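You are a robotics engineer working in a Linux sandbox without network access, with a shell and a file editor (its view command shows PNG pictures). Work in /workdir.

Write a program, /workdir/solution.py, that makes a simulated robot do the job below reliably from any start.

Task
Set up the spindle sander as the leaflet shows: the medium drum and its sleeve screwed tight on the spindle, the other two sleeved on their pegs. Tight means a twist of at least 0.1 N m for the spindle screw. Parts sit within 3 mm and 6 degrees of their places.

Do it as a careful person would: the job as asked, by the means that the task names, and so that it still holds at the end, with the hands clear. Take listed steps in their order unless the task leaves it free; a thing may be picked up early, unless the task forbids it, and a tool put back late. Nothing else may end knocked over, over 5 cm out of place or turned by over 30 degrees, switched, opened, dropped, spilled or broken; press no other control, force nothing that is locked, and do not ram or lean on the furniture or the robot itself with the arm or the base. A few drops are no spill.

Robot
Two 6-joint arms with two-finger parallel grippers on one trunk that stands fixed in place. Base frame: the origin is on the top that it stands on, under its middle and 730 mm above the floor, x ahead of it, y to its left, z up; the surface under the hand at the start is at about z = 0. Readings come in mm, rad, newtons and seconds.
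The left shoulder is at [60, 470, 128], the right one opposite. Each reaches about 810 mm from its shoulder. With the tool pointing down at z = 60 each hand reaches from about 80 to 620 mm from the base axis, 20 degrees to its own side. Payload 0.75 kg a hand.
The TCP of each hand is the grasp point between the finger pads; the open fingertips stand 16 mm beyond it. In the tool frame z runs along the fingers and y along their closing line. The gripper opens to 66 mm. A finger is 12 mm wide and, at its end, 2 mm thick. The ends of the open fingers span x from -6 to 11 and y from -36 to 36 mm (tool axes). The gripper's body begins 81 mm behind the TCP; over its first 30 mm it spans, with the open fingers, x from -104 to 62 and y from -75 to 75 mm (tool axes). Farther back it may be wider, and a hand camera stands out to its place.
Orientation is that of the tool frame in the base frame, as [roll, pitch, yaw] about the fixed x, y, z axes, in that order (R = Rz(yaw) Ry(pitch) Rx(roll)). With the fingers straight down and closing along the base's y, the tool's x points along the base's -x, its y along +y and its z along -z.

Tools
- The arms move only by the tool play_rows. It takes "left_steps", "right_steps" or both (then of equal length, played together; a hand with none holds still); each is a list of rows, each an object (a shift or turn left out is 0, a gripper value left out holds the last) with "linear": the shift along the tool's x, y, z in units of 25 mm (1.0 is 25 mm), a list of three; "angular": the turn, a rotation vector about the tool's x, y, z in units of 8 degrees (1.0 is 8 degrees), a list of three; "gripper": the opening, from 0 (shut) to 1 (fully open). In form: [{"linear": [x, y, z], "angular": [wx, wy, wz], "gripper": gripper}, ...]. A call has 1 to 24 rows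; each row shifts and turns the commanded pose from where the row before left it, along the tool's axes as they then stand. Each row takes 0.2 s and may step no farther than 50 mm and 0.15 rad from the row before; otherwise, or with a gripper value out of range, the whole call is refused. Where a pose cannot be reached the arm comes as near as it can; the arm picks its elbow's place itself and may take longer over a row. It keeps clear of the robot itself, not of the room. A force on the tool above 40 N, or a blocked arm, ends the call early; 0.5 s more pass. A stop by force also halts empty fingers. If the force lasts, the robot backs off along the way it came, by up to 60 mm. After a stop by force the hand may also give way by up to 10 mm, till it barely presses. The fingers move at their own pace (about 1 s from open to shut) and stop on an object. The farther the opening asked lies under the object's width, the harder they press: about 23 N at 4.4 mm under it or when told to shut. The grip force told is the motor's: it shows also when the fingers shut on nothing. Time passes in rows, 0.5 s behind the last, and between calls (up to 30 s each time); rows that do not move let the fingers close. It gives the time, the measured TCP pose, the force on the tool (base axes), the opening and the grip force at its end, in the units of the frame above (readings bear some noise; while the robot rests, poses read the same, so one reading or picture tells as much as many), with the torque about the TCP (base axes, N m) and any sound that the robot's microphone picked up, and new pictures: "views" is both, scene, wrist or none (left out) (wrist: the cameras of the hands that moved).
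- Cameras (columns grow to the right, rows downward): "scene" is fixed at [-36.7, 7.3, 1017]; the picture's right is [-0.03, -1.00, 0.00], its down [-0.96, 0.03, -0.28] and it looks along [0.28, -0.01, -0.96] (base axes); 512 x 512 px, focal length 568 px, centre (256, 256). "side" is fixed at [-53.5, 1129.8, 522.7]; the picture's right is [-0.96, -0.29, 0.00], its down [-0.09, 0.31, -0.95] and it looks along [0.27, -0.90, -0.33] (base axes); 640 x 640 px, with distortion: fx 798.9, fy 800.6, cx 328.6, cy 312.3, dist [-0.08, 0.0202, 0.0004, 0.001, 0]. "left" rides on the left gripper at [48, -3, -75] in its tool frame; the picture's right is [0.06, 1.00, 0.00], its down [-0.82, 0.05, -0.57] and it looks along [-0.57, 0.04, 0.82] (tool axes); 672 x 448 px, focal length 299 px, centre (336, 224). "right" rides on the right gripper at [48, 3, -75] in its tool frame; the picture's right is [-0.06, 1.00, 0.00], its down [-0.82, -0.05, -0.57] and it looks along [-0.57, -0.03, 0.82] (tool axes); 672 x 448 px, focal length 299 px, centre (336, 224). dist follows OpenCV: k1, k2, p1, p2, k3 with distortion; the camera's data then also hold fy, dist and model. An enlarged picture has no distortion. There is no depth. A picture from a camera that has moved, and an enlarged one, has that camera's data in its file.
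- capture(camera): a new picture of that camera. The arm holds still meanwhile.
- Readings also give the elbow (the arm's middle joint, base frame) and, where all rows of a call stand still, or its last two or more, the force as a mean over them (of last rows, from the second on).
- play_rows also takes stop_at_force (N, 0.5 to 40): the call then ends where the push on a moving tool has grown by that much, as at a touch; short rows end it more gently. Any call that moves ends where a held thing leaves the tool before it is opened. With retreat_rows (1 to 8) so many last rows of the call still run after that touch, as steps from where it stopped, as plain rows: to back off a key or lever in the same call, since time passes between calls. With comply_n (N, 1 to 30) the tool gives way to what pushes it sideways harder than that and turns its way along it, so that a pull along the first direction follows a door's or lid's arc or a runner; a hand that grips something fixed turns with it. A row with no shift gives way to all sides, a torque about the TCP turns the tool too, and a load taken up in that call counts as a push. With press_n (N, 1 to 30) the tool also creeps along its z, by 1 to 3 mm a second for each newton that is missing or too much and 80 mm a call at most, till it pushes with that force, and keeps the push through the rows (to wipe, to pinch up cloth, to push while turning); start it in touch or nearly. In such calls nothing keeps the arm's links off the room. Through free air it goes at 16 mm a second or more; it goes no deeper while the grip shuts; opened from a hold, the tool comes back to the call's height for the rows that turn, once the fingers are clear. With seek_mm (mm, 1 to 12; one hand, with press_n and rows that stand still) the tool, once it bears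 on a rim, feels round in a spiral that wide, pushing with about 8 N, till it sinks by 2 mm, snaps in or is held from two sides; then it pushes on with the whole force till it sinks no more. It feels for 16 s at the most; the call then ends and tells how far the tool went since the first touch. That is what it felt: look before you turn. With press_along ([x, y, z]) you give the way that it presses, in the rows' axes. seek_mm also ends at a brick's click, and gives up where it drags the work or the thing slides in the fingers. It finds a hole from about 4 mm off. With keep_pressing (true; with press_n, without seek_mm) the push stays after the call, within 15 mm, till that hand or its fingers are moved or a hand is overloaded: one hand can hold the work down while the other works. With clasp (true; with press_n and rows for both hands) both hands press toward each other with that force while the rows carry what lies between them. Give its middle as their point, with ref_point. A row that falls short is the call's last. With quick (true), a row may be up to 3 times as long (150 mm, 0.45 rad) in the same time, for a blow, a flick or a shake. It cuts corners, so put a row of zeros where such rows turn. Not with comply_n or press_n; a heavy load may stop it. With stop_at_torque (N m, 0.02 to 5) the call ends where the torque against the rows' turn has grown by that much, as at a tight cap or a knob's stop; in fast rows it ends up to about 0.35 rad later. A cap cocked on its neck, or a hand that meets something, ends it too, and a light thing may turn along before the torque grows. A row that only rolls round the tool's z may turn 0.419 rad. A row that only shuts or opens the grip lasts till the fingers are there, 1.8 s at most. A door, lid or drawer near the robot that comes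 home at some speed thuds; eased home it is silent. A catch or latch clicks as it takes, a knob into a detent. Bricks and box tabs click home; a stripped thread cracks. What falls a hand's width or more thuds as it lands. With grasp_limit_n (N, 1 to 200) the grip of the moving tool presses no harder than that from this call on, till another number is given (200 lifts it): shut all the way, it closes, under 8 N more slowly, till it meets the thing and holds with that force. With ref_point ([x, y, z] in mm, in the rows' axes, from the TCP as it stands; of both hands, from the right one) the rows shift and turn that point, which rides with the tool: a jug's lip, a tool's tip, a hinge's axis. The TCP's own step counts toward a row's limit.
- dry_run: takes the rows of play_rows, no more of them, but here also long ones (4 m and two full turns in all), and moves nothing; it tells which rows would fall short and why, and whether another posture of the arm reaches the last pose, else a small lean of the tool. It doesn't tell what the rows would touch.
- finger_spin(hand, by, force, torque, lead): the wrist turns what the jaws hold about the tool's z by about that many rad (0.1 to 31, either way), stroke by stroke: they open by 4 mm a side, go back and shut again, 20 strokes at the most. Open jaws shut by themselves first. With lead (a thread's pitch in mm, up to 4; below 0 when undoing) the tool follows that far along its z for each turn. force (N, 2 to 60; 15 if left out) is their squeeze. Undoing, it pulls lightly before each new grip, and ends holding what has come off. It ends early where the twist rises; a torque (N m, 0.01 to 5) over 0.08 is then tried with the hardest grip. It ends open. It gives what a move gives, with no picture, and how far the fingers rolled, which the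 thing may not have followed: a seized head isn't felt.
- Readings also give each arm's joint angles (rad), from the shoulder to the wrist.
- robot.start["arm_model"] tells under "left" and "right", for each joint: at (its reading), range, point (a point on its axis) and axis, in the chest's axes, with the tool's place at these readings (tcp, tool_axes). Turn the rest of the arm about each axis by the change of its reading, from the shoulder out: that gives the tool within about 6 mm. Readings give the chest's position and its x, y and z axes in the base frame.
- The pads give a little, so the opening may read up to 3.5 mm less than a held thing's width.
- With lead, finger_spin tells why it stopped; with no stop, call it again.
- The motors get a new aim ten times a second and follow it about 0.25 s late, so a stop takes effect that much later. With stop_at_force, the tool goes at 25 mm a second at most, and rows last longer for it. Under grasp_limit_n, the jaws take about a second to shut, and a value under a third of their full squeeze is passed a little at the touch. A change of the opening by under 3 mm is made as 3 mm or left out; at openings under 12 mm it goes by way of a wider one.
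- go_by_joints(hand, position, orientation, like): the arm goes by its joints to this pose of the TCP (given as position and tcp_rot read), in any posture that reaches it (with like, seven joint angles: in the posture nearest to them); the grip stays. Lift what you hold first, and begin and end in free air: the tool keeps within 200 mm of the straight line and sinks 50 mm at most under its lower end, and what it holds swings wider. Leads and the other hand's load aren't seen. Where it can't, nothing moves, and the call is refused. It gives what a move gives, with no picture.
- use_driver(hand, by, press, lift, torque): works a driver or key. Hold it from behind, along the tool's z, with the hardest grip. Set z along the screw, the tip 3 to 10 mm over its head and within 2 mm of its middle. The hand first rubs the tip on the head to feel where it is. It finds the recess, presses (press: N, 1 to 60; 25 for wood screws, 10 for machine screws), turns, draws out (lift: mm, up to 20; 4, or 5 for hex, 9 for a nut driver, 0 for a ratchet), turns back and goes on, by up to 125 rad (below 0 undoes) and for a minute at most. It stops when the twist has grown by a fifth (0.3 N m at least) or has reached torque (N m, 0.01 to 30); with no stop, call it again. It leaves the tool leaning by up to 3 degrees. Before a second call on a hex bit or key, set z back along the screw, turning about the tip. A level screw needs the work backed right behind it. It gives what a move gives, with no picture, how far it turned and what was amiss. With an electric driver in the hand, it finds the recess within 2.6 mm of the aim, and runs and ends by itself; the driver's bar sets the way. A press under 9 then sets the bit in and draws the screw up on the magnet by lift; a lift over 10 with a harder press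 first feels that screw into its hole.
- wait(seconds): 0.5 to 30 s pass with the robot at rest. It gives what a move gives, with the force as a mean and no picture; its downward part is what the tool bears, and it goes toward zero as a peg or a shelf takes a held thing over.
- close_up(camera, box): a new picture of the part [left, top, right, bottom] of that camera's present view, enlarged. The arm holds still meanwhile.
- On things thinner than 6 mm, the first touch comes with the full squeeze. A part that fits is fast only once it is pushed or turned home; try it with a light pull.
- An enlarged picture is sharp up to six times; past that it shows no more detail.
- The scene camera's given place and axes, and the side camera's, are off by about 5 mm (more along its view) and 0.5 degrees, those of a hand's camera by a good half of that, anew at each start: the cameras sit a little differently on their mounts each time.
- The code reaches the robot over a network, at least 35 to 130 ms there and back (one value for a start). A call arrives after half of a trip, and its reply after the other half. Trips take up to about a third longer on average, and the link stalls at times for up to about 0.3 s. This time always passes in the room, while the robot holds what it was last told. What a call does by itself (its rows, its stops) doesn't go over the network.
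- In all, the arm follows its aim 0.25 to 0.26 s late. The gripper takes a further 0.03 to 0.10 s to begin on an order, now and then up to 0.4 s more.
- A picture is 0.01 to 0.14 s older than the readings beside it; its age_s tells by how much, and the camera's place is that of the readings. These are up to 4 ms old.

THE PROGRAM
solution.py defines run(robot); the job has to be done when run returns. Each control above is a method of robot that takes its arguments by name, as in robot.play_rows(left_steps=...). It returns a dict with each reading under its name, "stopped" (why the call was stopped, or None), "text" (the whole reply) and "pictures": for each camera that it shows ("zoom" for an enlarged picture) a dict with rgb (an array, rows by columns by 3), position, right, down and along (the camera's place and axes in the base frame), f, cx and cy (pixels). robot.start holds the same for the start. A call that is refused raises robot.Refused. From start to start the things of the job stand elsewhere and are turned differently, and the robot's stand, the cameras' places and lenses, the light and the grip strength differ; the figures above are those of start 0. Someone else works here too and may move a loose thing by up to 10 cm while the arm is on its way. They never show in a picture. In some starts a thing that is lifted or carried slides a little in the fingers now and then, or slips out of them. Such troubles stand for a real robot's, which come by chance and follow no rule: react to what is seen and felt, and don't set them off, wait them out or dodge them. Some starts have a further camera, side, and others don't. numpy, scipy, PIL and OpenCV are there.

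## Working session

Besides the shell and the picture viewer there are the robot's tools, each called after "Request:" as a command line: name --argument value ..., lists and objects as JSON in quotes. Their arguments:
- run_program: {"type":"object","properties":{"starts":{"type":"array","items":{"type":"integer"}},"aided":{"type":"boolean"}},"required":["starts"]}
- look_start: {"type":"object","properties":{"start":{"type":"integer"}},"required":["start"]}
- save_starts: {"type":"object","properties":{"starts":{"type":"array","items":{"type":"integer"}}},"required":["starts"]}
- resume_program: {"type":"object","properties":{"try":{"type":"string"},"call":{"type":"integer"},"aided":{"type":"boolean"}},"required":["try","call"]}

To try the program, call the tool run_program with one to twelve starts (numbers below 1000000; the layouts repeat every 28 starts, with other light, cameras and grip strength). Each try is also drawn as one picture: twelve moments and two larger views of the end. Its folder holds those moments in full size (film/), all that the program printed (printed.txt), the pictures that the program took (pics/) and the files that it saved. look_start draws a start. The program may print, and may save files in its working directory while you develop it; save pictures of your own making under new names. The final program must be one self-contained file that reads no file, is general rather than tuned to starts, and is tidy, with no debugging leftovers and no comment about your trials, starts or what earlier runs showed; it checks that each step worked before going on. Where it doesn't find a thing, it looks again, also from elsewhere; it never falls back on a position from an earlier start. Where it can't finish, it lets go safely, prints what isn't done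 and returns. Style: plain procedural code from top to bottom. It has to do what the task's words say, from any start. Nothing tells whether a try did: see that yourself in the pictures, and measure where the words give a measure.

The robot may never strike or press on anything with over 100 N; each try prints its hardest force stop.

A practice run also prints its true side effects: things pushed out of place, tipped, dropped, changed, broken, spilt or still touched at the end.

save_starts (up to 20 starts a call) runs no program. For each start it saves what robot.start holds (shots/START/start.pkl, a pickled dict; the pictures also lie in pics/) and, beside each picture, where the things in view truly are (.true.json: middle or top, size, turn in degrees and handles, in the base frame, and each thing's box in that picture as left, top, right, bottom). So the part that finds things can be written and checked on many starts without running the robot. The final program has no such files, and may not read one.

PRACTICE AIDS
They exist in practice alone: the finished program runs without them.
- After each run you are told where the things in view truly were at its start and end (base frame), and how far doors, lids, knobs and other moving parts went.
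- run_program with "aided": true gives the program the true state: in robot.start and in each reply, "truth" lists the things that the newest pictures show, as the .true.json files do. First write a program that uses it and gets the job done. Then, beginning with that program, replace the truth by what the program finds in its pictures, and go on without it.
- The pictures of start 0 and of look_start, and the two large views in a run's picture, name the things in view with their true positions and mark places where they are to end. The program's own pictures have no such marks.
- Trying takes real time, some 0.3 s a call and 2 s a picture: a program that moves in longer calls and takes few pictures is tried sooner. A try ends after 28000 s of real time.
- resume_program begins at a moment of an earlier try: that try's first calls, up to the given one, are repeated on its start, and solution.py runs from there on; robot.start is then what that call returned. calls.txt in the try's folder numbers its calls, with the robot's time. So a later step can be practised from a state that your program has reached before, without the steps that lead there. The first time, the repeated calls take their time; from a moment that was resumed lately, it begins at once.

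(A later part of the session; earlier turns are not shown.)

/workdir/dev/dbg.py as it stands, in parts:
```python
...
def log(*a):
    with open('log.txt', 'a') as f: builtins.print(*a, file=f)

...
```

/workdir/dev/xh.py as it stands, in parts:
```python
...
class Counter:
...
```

```bash
cd /workdir && cat src/a_const.py; sed -n 503,574p runs/053_start205/log.txt | cut -c1-170
```

```text
"""Sets up the spindle sander as its leaflet shows.

The scene camera maps the bench. Each arm is then calibrated against the sander, and every part is
picked and fitted by matching its known outline in the hand's camera. Lengths are in mm and angles in
rad. A pose is a 4 x 4 matrix in the base frame. A part's origin is the middle of its lower end, with z
along its axis. The sander's origin is where the spindle meets the table's top, with x toward the pegs.
"""
from itertools import product
from types import SimpleNamespace as Record

import cv2
import numpy as np
from scipy.optimize import least_squares
from scipy.spatial.transform import Rotation

UP = np.array([0.0, 0.0, 1.0])
DEG = np.pi / 180
UPRIGHT = np.cos(2.5 * DEG)

# The arms.
HANDS = ('left', 'right')
SIDE = {'left': 1, 'right': -1}
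SHOULDER = {'left': np.array([60.0, 470.0, 128.0]), 'right': np.array([60.0, -470.0, 128.0])}
UPPER_ARM, FOREARM, HAND_LENGTH, ELBOW_BEND = 305.94, 300.0, 199.7, 0.1974
JOINT_LOW = np.array([-1.6, -1.2, 0.42, -2.6, 0.3, -2.95])
JOINT_HIGH = np.array([2.2, 1.15, 2.8, 2.6, 2.12, 2.95])
JOINT_SWEEP = np.array([500, 500, 400, 250, 250, 250])
RUN_UP = np.array([0.017, -0.03, -0.03, -0.024, 0.02, 0.02])
FULL_OPENING, PAD_GIVE = 66.0, 0.4
FINGER_TIP = np.array([3.0, 0.0, 16.2])
PARKED = np.array([170.0, 0.0, 200.0])
OFFSET_DOUBT = np.array([0.015, 0.02, 0.03, 0.04, 0.04, 0.04])
MOUNT_DOUBT = np.array([0.004, 0.006, 0.004])
SANDER_DOUBT = np.array([10, 10, 10, 0.04, 0.04, 0.03])

# The hand's shape. A finger's sections: way back from its end, its span in x and its faces beyond the opening.
FINGER_SECTIONS = ((0, -2, 8, 0, 2), (12, -6, 10, 1, 8), (25, -11, 13, 2, 14), (40, -16, 16, 4, 21),
                   (58, -20, 20, 4, 29), (78, -24, 24, 4, 36))
HAND_BLOCKS = (((-24, -75, -111), (24, 75, -81), (3, 7, 2)), ((32, -20, -100), (66, 20, -66), (3, 3, 2)),
               ((-110, -25, -135), (-45, 25, -96), (4, 3, 2)), ((-40, -40, -175), (40, 40, -125), (3, 3, 2)))
LINK_RADIUS, POLE_RADIUS, POLE_TOP, FOOT_RADIUS, FOOT_TOP = 50.0, 45.0, 900.0, 110.0, 40.0
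TURRET_RADIUS, TURRET_TOP = 80.0, 300.0
FINGER_END_POINTS, SURFACES = 16, 4
AWKWARD, REST_NEAR = 9.0, np.array([280.0, 0.0, 0.0])
HEADINGS = np.arange(0, 360, 15) * DEG
ROUGH_LEANS = np.array([-30, -20, -12, -6, 0, 6, 12, 20, 30, 45]) * DEG

# The sander.
TABLE_HALF, TABLE_UNDER = (85.0, 80.0), -7.2
HOLE_RADIUS, HOLE_FLOOR = 31.0, -8.0
SPINDLE_RADIUS, SPINDLE_TOP, DRUM_TOP = 6.35, 70.5, 67.0
PLATE_TOP, PLATE_END, PLATE_HALF, PAD_TOP, SANDER_FOOT = -55.0, 180.5, 70.0, -53.8, -69.5
LARGE_PEG, SMALL_PEG, PEG_TOP = (137.6, 32.05), (137.6, -45.3), -5.0
LARGE_PAD, SMALL_PAD, SANDER_WEIGHT = 30.2, 17.15, (20.0, 0.0, -50.0)

# The bench and the board that the things stand on.
BENCH_MIDDLE, BENCH_HALF, WORK_HALF, TILE = np.array([350.0, 0.0, 0.0]), (375, 600), (310, 540), 300
BOARD_HALF, BOARD_TOP, SANDER_LEVEL = (160.0, 400.0), 12.0, 82.0
STANDS, STAND_RADIUS = {'washer': (35, 190, 8), 'throat ring': (29, 275, 10), 'screw': (-35, 185, 14)}, 12
TOOL_BLOCK, BLOCK_HALF, BLOCK_TOP, DRIVER_HALF = (100, -340, 0), (35, 52.5), 70, (25, 27)
RIGHT_WALL, BACK_WALL = -612, 380
LEAFLET_FOOT, LEAFLET_LEAN, LEAFLET_HALF, LEAFLET_HEIGHT = 202, 27 * DEG, 210, 297

# Where the hands look for a lost part, in the sander's frame and in the board's.
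BESIDE_SANDER = ((0, 125), (0, -125), (-130, 0), (150, 0))
ROUND_BOARD = ((130, 330), (-120, 460), (-230, 220), (150, 0), (-230, -220), (-120, -460), (170, -330))

# Brightness, redness and yellowness of each material against the bench: the usual values and their spread.
TINT = np.float32([[1 / 3, 1, 0], [1 / 3, -1, 1], [1 / 3, 0, -1]])
COLOURS = {'black': ((-1.0, -0.19, -0.3), (0.6, 0.1, 0.12)), 'steel': ((0.1, -0.17, -0.27), (0.8, 0.09, 0.1)),
           'red': ((-0.9, 0.68, -0.05), (1.0, 0.2, 0.2)), 'yellow': ((0.0, 0.03, 1.1), (0.7, 0.15, 0.35)),
           'brass': ((0.1, 0.0, 0.52), (0.8, 0.16, 0.2)), 'brown': ((-0.7, 0.13, 0.28), (0.7, 0.09, 0.11)),
           'blue': ((-0.8, -0.55, -0.8), (1.0, 0.18, 0.25))}
COLOUR_NOISE = 0.02

# The leeway that a part's pose has while it is matched to a picture, by how it rests.
UPRIGHT_DOUBT = [5, 5, 1, 0.002, 0.002, 0.002]
LYING_DOUBT = [1, 5, 5, 0.1, 0.02, 0.002]
LEANING_DOUBT = [3, 3, 3, 0.15, 0.15, 0.002]
FLAT_DOUBT, PROPPED_DOUBT = [3, 6, 6, 0.08, 0.03, 0.02], [6, 6, 6, 0.08, 0.08, 0.15]

# The parts, in the leaflet's order. r, bore and h: radii and height. rim and mouth: their chamfers. The tool's
# point pad grips the axis at the height grip. On the sander a part enters at the level entry and rests at
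# seat, while the fingers stay above the level stop.
TALL = dict(pad=(3, 0, 8), grip=57.5, stop=PAD_TOP)
DRUM = dict(TALL, bore=6.9, h=70.0, rim=2.0, mouth=1.0, colour='black', squeeze=14)
SLEEVE = dict(TALL, h=69.0, rim=0.3, mouth=0.4, squeeze=8)
FLAT = dict(pad=FINGER_TIP, rim=0.85, mouth=0.95, squeeze=200)
PARTS = {
    'washer': Record(**FLAT, r=21.5, bore=6.85, h=5.0, colour='steel', grip=-0.5,
                     seat=(0, 0, HOLE_FLOOR), entry=SPINDLE_TOP, stop=-5.0),
    'medium drum': Record(**DRUM, r=19.05, seat=(0, 0, HOLE_FLOOR + 5), entry=SPINDLE_TOP),
    'medium sleeve': Record(**SLEEVE, r=21.5, bore=19.6, colour='red', seat=(0, 0, HOLE_FLOOR + 5), entry=DRUM_TOP),
    'throat ring': Record(**FLAT, r=30.0, bore=23.0, h=8.0, colour='yellow', grip=2.5,
                          seat=(0, 0, HOLE_FLOOR), entry=DRUM_TOP, stop=0.0),
    'clamp disc': Record(**FLAT, r=17.0, bore=3.45, h=9.0, colour='brass', grip=2.5,
                         seat=(0, 0, DRUM_TOP), entry=SPINDLE_TOP, stop=DRUM_TOP),
    'screw': Record(pad=(4, 0, 13), r=5.5, bore=0.0, h=24.0, rim=0.7, mouth=0.0, colour='steel', grip=21.4, squeeze=200,
                    seat=(0, 0, DRUM_TOP + 9 - 20), entry=DRUM_TOP + 9, stop=DRUM_TOP + 15),
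    'large drum': Record(**DRUM, r=25.4, seat=(*LARGE_PEG, PAD_TOP), entry=PEG_TOP),
    'small drum': Record(**DRUM, r=12.7, seat=(*SMALL_PEG, PAD_TOP), entry=PEG_TOP),
    'large sleeve': Record(**SLEEVE, r=27.85, bore=25.95, colour='brown', seat=(*LARGE_PEG, PAD_TOP),
                           entry=PAD_TOP + 70),
    'small sleeve': Record(**SLEEVE, r=15.15, bore=13.25, colour='blue', seat=(*SMALL_PEG, PAD_TOP),
                           entry=PAD_TOP + 70),
}

# The electric screwdriver. Its origin is the bit's tip, and its black patches face along x. It runs when pressed.
DRIVER = Record(pad=(3, 0, 3), grip=178.0, r=21.0, h=220.0, squeeze=200)
THINGS = {**PARTS, 'driver': DRIVER}
HANDLE_LOW, HANDLE_ROUND, PATCH_HALF, PATCH_LOW, PATCH_TOP = 113.3, 6.3, 13.0, 127.7, 192.3
NOSE_RADIUS, NOSE_LOW, SHAFT_RADIUS, BIT_RADIUS, BIT_TOP, POINT_TOP = 14.0, 94.7, 3.3, 3.0, 24.0, 5.0
SOCKET_RADIUS, SOCKET_DEPTH = 4.9, 64.0
DRIVER_HAND, DRIVER_LEAN, DRIVER_BALANCE, DRIVER_PRESS = 'right', -76 * DEG, 163.0, 10
DRIVER_OPENING, SHAFT_OPENING, DRIVER_REST_NEAR = 54, 30, np.array([340.0, -150.0, 0.0])
METALS = ('steel', 'brass')
SHANK_RADIUS, SHANK_LENGTH, HEAD_FACE, HEAD_RECESS, DISC_RECESS = 2.9, 20.0, 4.42, 2.88, 4.25
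SCREW_TILT, SCREW_LOOSE, SEATED = 81.5 * DEG, 6.0, 3.0
===== small drum 0 1053.8
plan small drum 15.5 right -60 1053.8 
travel right 0.11 0.11 2.0 [25. 11.] -0.3
  part small drum 153 0.88 [141.67 -48.91  11.92] [ 0.81  0.63 -0.02] [ 1.   -0.02 -0.  ] [0.88]
  shifts {'small drum': 3}
  part small drum 154 0.91 [142.15 -49.15  11.19] [-1.84 -0.97 -1.48] [-1.    0.02 -0.01] [0.91]
  part small drum 155 0.9 [141.89 -49.06  11.45] [-0.26  0.09  0.26] [-1.    0.02  0.  ] [0.9]
  pick miss [-0.29 -0.4   0.27]
   sink -2.5 5.2 [-2.2 -8.4  8. ]
  at grasp [ 0.38  8.69 -0.94] [-2.2 -8.4  8. ] 1087.5
shun right
===== small drum 1 1090.0
plan small drum 16.9 right 75 1090.0 [   0.      0.      1.    219.72 -148.24   12.  ]
travel right 0.0 0.0 2.6 [31. 29.] -0.3
  part small drum 156 0.92 [141.09 -46.11   8.37] [-0.76  3.2  -3.94] [ 1.   -0.02  0.01] [0.92]
  shifts {'small drum': 5}
  part small drum 157 0.93 [141.6  -48.69  12.28] [-0.07  0.22  0.37] [-1.    0.02 -0.01] [0.93]
  part small drum 158 0.93 [141.44 -49.13  11.57] [-0.16 -0.43 -0.71] [-1.    0.02 -0.01] [0.93]
  pick miss [ 0.78  1.19 -0.75]
   sink -2.5 4.3 [ -3.6 -10.9  13.5]
  at grasp [-0.31  7.78 -0.46] [ -3.6 -10.9  13.5] 1123.7
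shun right
===== small drum 2 1126.1
plan small drum 16.2 right 75 1126.1 [   0.      0.      1.    219.72 -148.24   12.  ]
travel right 0.11 0.0 2.9 [31. 51.] -0.3
  part small drum 159 0.92 [141.57 -49.74  11.23] [-0.96 -0.46 -2.75] [ 1.   -0.02  0.  ] [0.92]
  shifts {'small drum': 5}
  part small drum 160 0.87 [141.85 -48.57  11.41] [ 0.75 -2.46  3.04] [ 1.   -0.02 -0.01] [0.87]
  part small drum 161 0.97 [141.35 -48.6   11.72] [-0.49 -0.03  0.31] [ 1.   -0.02 -0.01] [0.97]
  pick miss [0.44 0.03 0.78]
   sink -2.5 2.3 [1.1 1.2 2.1]
   sink -1.5 1.9 [-0.6  1.2  2. ]
   sink -0.5 1.0 [-0.5  1.1  1.4]
   sink 0.5 0.7 [-0.6  1.3  2.4]
  at grasp [-0.36 -0.37 -0.68] [-0.6  1.3  2.4] 1161.8
  width -2.2 12.2
  held small drum 162 1.0 [-0.08 -0.92  0.36] [-0.88  0.03 -0.  ] y -0.04
put down small drum [ 219.72 -148.24   12.  ] [0. 0. 1.] 2.6270539149517074
travel right 0.0 0.16 3.9 [55. 49.] 0.0
   sink -2.5 3.0 [-1.5 -1.1  5.5]
   sink -1.3 3.1 [-1.1 -2.9  7. ]
===== small drum 3 1184.9
plan small drum 1.8 right 0 1184.9 
travel right 0.0 0.0 1.9 [50. 75.] 0.0
  part small drum 163 0.98 [ 220.52 -151.09   44.71] [-0.42 -0.74 -1.47] [-0.    0.01  1.  ] [0.98]
  shifts {'small drum': 3}
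  part small drum 164 0.98 [ 220.94 -149.46   46.42] [-0.68  0.79 -0.58] [-0.    0.01  1.  ] [0.98]
  part small drum 165 0.97 [ 221.09 -149.97   46.64] [ 0.15 -0.5   0.22] [-0.    0.01  1.  ] [0.97]
  pick miss [-0.21  0.03 -0.43]
   sink -2.5 2.8 [-0.7  1.2  0.6]
   sink -1.4 1.7 [-0.6 -1.1  0.4]
   sink -0.4 0.4 [-0.3  0.2  1.5]
  at grasp [-0.67 -0.   -0.45] [-0.3  0.2  1.5] 1207.6
  width -2.2 12.5
  held small drum 166 0.96 [ 0.71  0.68 -0.17] [ 0.73 -0.14  0.  ] y -0.05
travel right 0.0 0.0 10.6 [58. 36.] 0.0
  sander 167 0.92 89 [ 0.55  0.39 -0.33] [-0.06 -0.05 -0.16]
  sander 168 0.91 87 [0.87 0.26 0.94] [ 0.07 -0.03 -0.1 ]
  sander 169 0.93 89 [ 0.02  0.39 -0.07] [-0.   -0.09  0.04]
 hover [-0.01  0.15  5.37] [ 0.03 -0.11] [-1.1  0.9  2. ]
   sink -2.5 2.8 [0.9 1.8 1.2]
   sink -1.4 0.2 [0.4 1.3 0.7]
  sander 170 0.85 82 [-1.08 -0.29 -0.49] [-0.08 -0.05  0.1 ]
 entered [ 0.58 -0.42 -5.45] [-0.04  0.2 ] [0.4 1.3 0.7]
   sink -2.5 1.5 [0.8 1.6 1.8]
   sink -1.5 0.9 [0.5 1.5 5.3]
   sink -0.5 0.9 [0.1 1.  9.1]
 down 0.9 [ 1.16 -0.79  0.94] [0.06 0.43] [0.1 1.  9.1]
  sander 171 0.9 115 [0.27 1.07 0.74] [ 0.1  -0.02 -0.01]
  post small drum 172 0.94 [ 0.69 -0.2   0.49] [0.91 0.94 0.94 0.46 0.39] True
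dump small drum call 611
===== large sleeve 0 1234.4
```

```bash
cd /workdir && python3 - <<'E'
import glob,re,collections
for d in sorted(glob.glob('runs/0[45]*_start*')):
    run=int(d.split('/')[1][:3]); st=int(d.split('start')[1])
    if run in (42,43,44,45,46,47,51,52): continue
    try: t=open(d+'/log.txt').read()
    except: continue
    c=collections.Counter(m.group(1) for m in re.finditer(r'^===== ([a-z ]+?) \d',t,re.M))
    pr=open(d+'/printed.txt').read()
    sl=re.findall(r'The (.+) slipped',pr)
    print(run,st,'L%d'%(st%28),{k:v for k,v in c.items() if v>2},'slips',sl,'shun',t.count('shun '), 'ND' if 'Not done' in pr else '')
E
```

```text
40 113 L1 {} slips [] shun 0 
40 116 L4 {'screw': 7} slips [] shun 0 
40 118 L6 {} slips [] shun 0 
40 120 L8 {} slips [] shun 1 
40 122 L10 {} slips [] shun 0 
40 123 L11 {} slips [] shun 0 
40 124 L12 {} slips [] shun 0 
40 125 L13 {'washer': 3, 'screw': 7} slips [] shun 4 
40 126 L14 {'throat ring': 3} slips [] shun 0 
40 127 L15 {} slips [] shun 0 
41 128 L16 {} slips [] shun 0 
41 129 L17 {'small drum': 4} slips [] shun 2 
41 130 L18 {'medium drum': 3} slips [] shun 2 
41 131 L19 {} slips [] shun 1 
41 132 L20 {'throat ring': 4, 'screw': 5} slips [] shun 2 
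41 133 L21 {'screw': 3} slips [] shun 1 
41 134 L22 {} slips [] shun 1 
41 135 L23 {} slips [] shun 0 
41 136 L24 {'screw': 4} slips [] shun 2 
41 137 L25 {'screw': 10} slips [] shun 5 ND
41 138 L26 {'throat ring': 3} slips [] shun 1 ND
41 139 L27 {} slips [] shun 0 
48 168 L0 {} slips [] shun 0 
48 169 L1 {} slips [] shun 0 
48 170 L2 {} slips [] shun 1 
48 171 L3 {} slips [] shun 0 ND
48 172 L4 {'large sleeve': 3} slips [] shun 1 
48 173 L5 {} slips [] shun 0 
48 174 L6 {} slips [] shun 0 
48 175 L7 {'large sleeve': 4} slips [] shun 1 
48 176 L8 {} slips [] shun 0 
48 177 L9 {'screw': 6, 'small drum': 3} slips [] shun 8 
48 178 L10 {} slips [] shun 0 
48 179 L11 {} slips [] shun 0 
49 180 L12 {} slips [] shun 0 
49 181 L13 {} slips [] shun 0 
49 182 L14 {} slips [] shun 0 
49 183 L15 {} slips [] shun 1 
49 184 L16 {} slips [] shun 0 
49 185 L17 {'small drum': 4} slips [] shun 2 
49 186 L18 {'large sleeve': 3} slips [] shun 2 
49 187 L19 {} slips [] shun 0 
49 188 L20 {'throat ring': 3, 'screw': 3} slips [] shun 2 
49 189 L21 {'large sleeve': 3} slips [] shun 1 
49 190 L22 {} slips [] shun 0 
49 191 L23 {} slips [] shun 0 
50 192 L24 {} slips ['screw'] shun 1 
50 193 L25 {'throat ring': 3, 'screw': 16} slips [] shun 14 
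50 194 L26 {'washer': 3} slips [] shun 1 
50 195 L27 {} slips [] shun 0 
50 196 L0 {} slips [] shun 0 
50 197 L1 {} slips ['large drum'] shun 1 
50 198 L2 {} slips [] shun 0 
50 199 L3 {} slips [] shun 0 
50 200 L4 {} slips [] shun 0 
50 201 L5 {'clamp disc': 3, 'driver': 4} slips ['driver'] shun 1 ND
50 202 L6 {'screw': 5} slips ['screw'] shun 0 ND
50 203 L7 {} slips [] shun 1 
53 204 L8 {} slips [] shun 0 
53 205 L9 {'screw': 13, 'small drum': 4} slips [] shun 14 
53 206 L10 {} slips [] shun 2 
53 207 L11 {} slips [] shun 1 
53 208 L12 {} slips [] shun 0 
53 209 L13 {} slips [] shun 1 
53 210 L14 {} slips [] shun 0 
53 211 L15 {} slips [] shun 0 
53 212 L16 {} slips [] shun 1 
53 213 L17 {'large drum': 3, 'small drum': 4} slips [] shun 3 
53 214 L18 {'screw': 4} slips ['screw'] shun 2 
53 215 L19 {} slips [] shun 0 
```

```bash
cd /workdir && ./lgs runs/050_start193 "===== screw 0" "===== driver" 130 | grep -v "travel\|  sander\|pick miss\|shifts\|   sink" | head -130; echo; ./lgs runs/048_start177 "===== screw 0" "===== driver" 130 | grep -v "travel\|  sander\|pick miss\|shifts\|   sink" | head -60
```

```text
awk: fatal: cannot open file `runs/runs/050_start193/log.txt' for reading: No such file or directory
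awk: fatal: cannot open file `runs/runs/048_start177/log.txt' for reading: No such file or directory
```

```bash
cd /workdir && ./lgs 050_start193 "===== screw 0" "===== driver" 130 | grep -v "travel\|  sander\|pick miss\|shifts\|   sink" | head -150; echo; ./lgs 048_start177 "===== screw 0" "===== driver" 130 | grep -v "travel\|  sander\|pick miss\|shifts\|   sink" | head -60
```

```text
(no output)
```

```bash
cd /workdir && cat lgs; for r in 050_start193 048_start177; do echo "#### $r"; sed -n '/===== screw 0/,/===== driver/p' runs/$r/log.txt | cut -c1-130 | grep -v "travel\|  sander\|pick miss\|shifts\|   sink" | awk '/part screw/{l=$0;next} /at grasp/{print l} {print}' | head -120; done
```

```text
#!/bin/bash
# lgs run from to : log section
awk -v a="$2" -v b="$3" '$0 ~ "^===== "a {p=1} p && b != "" && $0 ~ "^(=====|dump) "b {exit} p' runs/$1/log.txt | grep -v "^travel\|   sink" | cut -c1-${4:-150}
#### 050_start193
===== screw 0 470.1
plan screw 27.9 right -12 470.1 [   0.49   -0.86    0.15  265.84 -278.65   14.87]
  part screw 74 0.75 [520.8  -57.14   3.95] [-0.34  0.72 -0.26] [0.08 0.98 0.16] [0.75 0.71]
  at grasp [ -0.93  -1.24 -12.14] [ 0.2  0.8 11.8] 496.2
shun right
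===== screw 1 498.4
plan screw 30.8 right -12 498.4 [   0.49   -0.86    0.15  265.84 -278.65   14.87]
  part screw 77 0.74 [520.58 -56.96   4.45] [ 0.23 -0.12  0.31] [0.08 0.98 0.16] [0.74 0.74]
  at grasp [-2.46  0.04 -7.51] [1.4 0.6 7.5] 516.6
shun right
===== screw 2 519.0
plan screw 39.4 right -12 519.0 [   0.49   -0.86    0.15  265.84 -278.65   14.87]
  part screw 80 0.71 [520.49 -57.55   4.06] [-0.34  0.15  0.67] [0.08 0.98 0.16] [0.71 0.67]
  at grasp [ -1.32  -2.1  -11.7 ] [-0.7 -0.8 10.1] 540.6
shun right
===== screw 3 542.9
plan screw 36.0 right -12 542.9 [   0.49   -0.86    0.15  265.84 -278.65   14.87]
  over 82 [0.49 0.11 0.06]
  part screw 84 0.79 [521.07 -57.75   4.1 ] [ 0.42 -0.57  0.19] [0.08 0.98 0.16] [0.79 0.71]
  at grasp [-3.33 -1.02 -6.92] [3.3 2.7 4.4] 559.1
shun right
===== screw 4 561.5
plan screw 32.4 right -20 561.5 [   0.49   -0.86    0.15  226.01 -238.49   14.87]
  part screw 87 0.68 [521.17 -57.7    4.29] [-0.48 -0.52 -0.36] [0.08 0.98 0.17] [0.67 0.68]
  at grasp [ -0.37  -2.13 -13.49] [-2.2  0.3 13.4] 577.7
shun right
===== screw 5 579.9
plan screw 34.3 right 20 579.9 [  -0.49    0.86    0.15  317.55 -339.37   14.87]
  over 89 [0.5  0.01 0.01]
  part screw 91 0.64 [520.84 -57.32   3.44] [-1.65 -1.12  0.69] [0.08 0.99 0.15] [0.64 0.57]
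  at grasp [ -3.25  -1.33 -13.3 ] [-1.1 -1.7 10.2] 603.0
shun right
===== screw 6 605.4
plan screw 34.9 right -20 605.4 [   0.49   -0.86    0.15  226.01 -238.49   14.87]
  over 93 [0.5  0.08 0.05]
  part screw 95 0.74 [520.51 -57.16   3.91] [-0.19  0.02 -0.28] [0.08 0.98 0.17] [0.74 0.74]
  at grasp [ -1.08  -0.85 -14.  ] [-0.7  0.9 13.7] 625.3
shun right
===== screw 7 627.2
plan screw 36.2 right -12 627.2 [   0.49   -0.86    0.15  265.84 -278.65   14.87]
  part screw 98 0.78 [520.78 -56.54   4.56] [-0.02  0.87  0.64] [0.08 0.98 0.16] [0.78 0.75]
  at grasp [ -0.21  -0.38 -11.99] [-2.6 -1.5 10.1] 647.3
shun right
===== screw 8 649.0
plan screw 42.6 right -12 649.0 [   0.49   -0.86    0.15  265.84 -278.65   14.87]
  part screw 101 0.72 [521.01 -57.86   3.89] [ 0.26 -0.58 -0.2 ] [0.08 0.98 0.16] [0.72 0.72]
  at grasp [ -1.17  -1.76 -11.34] [-1.5 -0.7  9.2] 675.1
shun right
===== screw 9 677.5
no plan screw
  over 103 [0.54 0.11 0.05]
plan screw 38.9 right 20 685.7 [  -0.     -0.99    0.15  292.02 -217.14   14.87]
shun right
===== screw 10 709.7
plan screw 35.7 right 20 709.7 [  -0.49    0.86    0.15  317.55 -339.37   14.87]
  over 108 [0.51 0.03 0.02]
  part screw 110 0.7 [521.55 -57.78   4.4 ] [ 0.03 -0.16  0.81] [0.08 0.99 0.14] [0.69 0.7 ]
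  at grasp [ -2.1   -2.34 -11.45] [-3.1 -1.1  8. ] 729.6
shun right
===== screw 11 732.0
plan screw 40.2 right -20 732.0 [   0.49   -0.86    0.15  226.01 -238.49   14.87]
  over 112 [0.49 0.07 0.04]
  part screw 114 0.71 [520.94 -57.13   4.64] [ 0.01 -0.09 -0.18] [0.08 0.98 0.17] [0.7  0.71]
  at grasp [ -0.01  -1.24 -12.31] [-0.9  2.2 12.6] 752.3
shun right
===== screw 12 754.5
plan screw 37.8 right 20 754.5 [  -0.     -0.99    0.15  292.02 -217.14   14.87]
  over 116 [0.56 0.01 0.01]
  part screw 118 0.59 [521.61 -57.61   4.63] [ 0.   -0.34 -0.29] [0.07 0.99 0.15] [0.56 0.59]
  at grasp [ -0.58  -2.58 -12.25] [-2.   1.9 13.2] 777.8
shun right
===== screw 13 779.6
plan screw 42.5 right -12 779.6 [   0.49   -0.86    0.15  265.84 -278.65   14.87]
  part screw 121 0.75 [520.24 -57.57   3.72] [-0.57  0.43  1.34] [0.08 0.98 0.15] [0.75 0.75]
  at grasp [ -2.6   -2.35 -11.39] [ 1.   0.9 11.5] 807.0
shun right
===== screw 14 809.3
plan screw 63.4 right -12 809.3 [   0.49   -0.86    0.15  265.84 -278.65   14.87]
  over 123 [0.57 0.1  0.07]
  part screw 125 0.76 [520.93 -57.18   4.42] [-0.53  0.42 -0.04] [0.08 0.98 0.16] [0.75 0.76]
  at grasp [-2.77 -0.29 -1.84] [2.3 2.  8. ] 829.9
  width -7.5 32.7
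put down screw [ 265.84 -278.65   14.87] [ 0.49 -0.86  0.15] 0.7243231605210918
===== screw 15 855.3
plan screw 3.5 right -50 855.3 
plan screw 3.7 right -50 861.9 
  part screw 129 0.75 [ 272.63 -281.71   15.69] [ 1.11 -0.12  1.02] [ 0.73 -0.67  0.16] [0.75 0.75]
  at grasp [ 0.51 -0.32  0.13] [-0.8 -0.3  4.5] 883.5
  width -1.5 33.1
  held screw 130 0.88 [ 0.49  0.02 -0.77] [ 0.28 -1.37 -0.  ] y -0.08
 hover [0.15 0.26 4.82] [0.11 0.04] [0.1 0.2 1.7]
 entered [ 0.04 -0.8  -5.76] [-0.31 -0.15] [1.  0.1 0.8]
 down 0.6 [ 0.13 -0.44 11.07] [-0.34 -0.33] [-0.5 -0.3  2.4]
  post screw 136 0.92 [0.54 0.35 5.27] [0.59 0.92 0.92 0.92 0.92] True
dump screw call 496
===== driver 0 0.7 [   0.      0.      1.    451.61 -329.66   18.  ] -76 916.1
#### 048_start177
===== screw 0 390.4
plan screw 12.6 left -50 390.4 
  part screw 76 0.78 [510.42 347.62   3.23] [-0.34 -0.27 -0.44] [0.64 0.75 0.16] [0.78 0.78]
  at grasp [-2.56 -0.1  -8.53] [ 4.3 -1.   6.9] 421.1
shun left
===== screw 1 423.6
plan screw 18.0 left -46 423.6 
  part screw 79 0.83 [510.63 347.74   4.2 ] [-0.05  0.16  0.84] [0.64 0.75 0.16] [0.83 0.83]
  at grasp [-4.05 -0.93 -0.18] [1.9 0.4 6.5] 444.3
  width -1.4 33.0
  held screw 80 0.67 [-14.3    2.38   2.1 ] [ 6.02 35.91 -1.45] y 0.11
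  held screw 81 0.89 [-1.16 -0.3   0.86] [-0.87  2.17 -0.  ] y 0.05
put down screw [448.81  32.98  14.87] [0.99 0.   0.15] inf
ADRIFT [ 11.35  33.87 -17.69  54.73  16.51 110.51]
SETTLE REFUSED
REFUSE -0.34911572863229745
shun left
put down screw [448.81  32.98  14.87] [0.99 0.   0.15] inf
ADRIFT [  9.8   35.36 -20.09  43.33  16.39  89.6 ]
SETTLE REFUSED
REFUSE -0.34911572863229745
shun left
put down screw [448.81  32.98  14.87] [0.99 0.   0.15] inf
ADRIFT [  7.8   33.07 -22.67  40.    16.34  78.31]
SETTLE REFUSED
REFUSE -0.34911572863229745
shun left
put down screw [448.81  32.98  14.87] [0.99 0.   0.15] inf
ADRIFT [  7.34  33.13 -23.87  39.43  16.11  74.99]
SETTLE REFUSED
REFUSE -0.34911572863229745
shun left
===== screw 2 478.6
sander [0.99 0.99 0.67]
  scores screw [  14.  481. -187.   17.   15.] [  7. 121. -39.   5.  15.] [   5.  120.  -50.    8. -100.]
survey 486.6 small sleeve [ 265. -214.   46.  100.] large drum [447. -81.  46. 100.] small drum [144. -48.  12.  -0.] large sleeve
ADRIFT [-0.51  2.09 -5.69  0.91  3.55  0.76]
  post screw 83 0.27 [ 0.62 -0.33 -0.6 ] [0.27 0.29 0.19 0.15 0.14] True
  search 84 [301.  78.  81.] [0.05 0.03 0.03]
  search 85 [426.  77.  11.] [0.55 0.29 0.21]
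plan screw 14.0 left -120 512.6 [  0.     0.99   0.15 461.14 301.12  14.87]
  over 87 [0.54 0.18 0.14]
STOP 528.1 left stopped in row 2 (left hand): the force on the tool passed its limit at 54 N (the readings are from after the stop
REFUSE 0.6561118755333547
shun left
===== screw 3 530.5
plan screw 15.1 left -120 530.5 [  0.     0.99   0.15 461.14 301.12  14.87]
STOP 540.2 left stopped in row 9 (left hand): the force on the tool passed its limit at 44 N (the readings are from after the stop
REFUSE 0.6596138135781766
shun left
===== screw 4 542.6
plan screw 16.8 left -12 542.6 [ -0.49  -0.86   0.15 287.14 363.56  14.87]
  over 91 [0.52 0.17 0.13]
  part screw 93 0.62 [410.26 156.29  15.02] [-0.36 -0.79 -0.15] [-0.41 -0.9   0.14] [0.59 0.62]
  at grasp [-1.36  0.3  -1.61] [ 1.8 -2.2  7.1] 562.0
  width 12.3 33.1
put down screw [287.14 363.56  14.87] [-0.49 -0.86  0.15] 0.7325613038825025
===== screw 5 582.5
plan screw 3.6 left -50 582.5 
plan screw 3.6 left -50 588.2 
  part screw 97 0.85 [280.26 358.8   15.55] [-0.44  0.26  0.3 ] [-0.29 -0.94  0.16] [0.85 0.85]
  at grasp [-0.09 -1.09  0.02] [ 0.9 -0.4  1.3] 605.9
  width -1.5 32.8
  held screw 98 0.89 [ 0.64  0.56 -0.46] [ 1.34 -1.46 -0.  ] y 0.06
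 hover [ 0.47 -0.09  4.41] [0.07 0.14] [ 0.4 -1.3  0.8]
 entered [-0.29 -0.11 -7.38] [0.01 0.06] [ 0.5 -0.7  1. ]
 down 0.1 [ 0.02 -0.13 12.08] [-0.03  0.18] [ 0.5 -0.5  2.2]
  post screw 104 0.98 [ 1.07 -0.12  5.99] [0.37 0.98 0.98 0.98 0.98] True
dump screw call 382
===== driver 0 0.7 [   0.      0.      1.    440.12 -306.98   18.  ] 631.0
```

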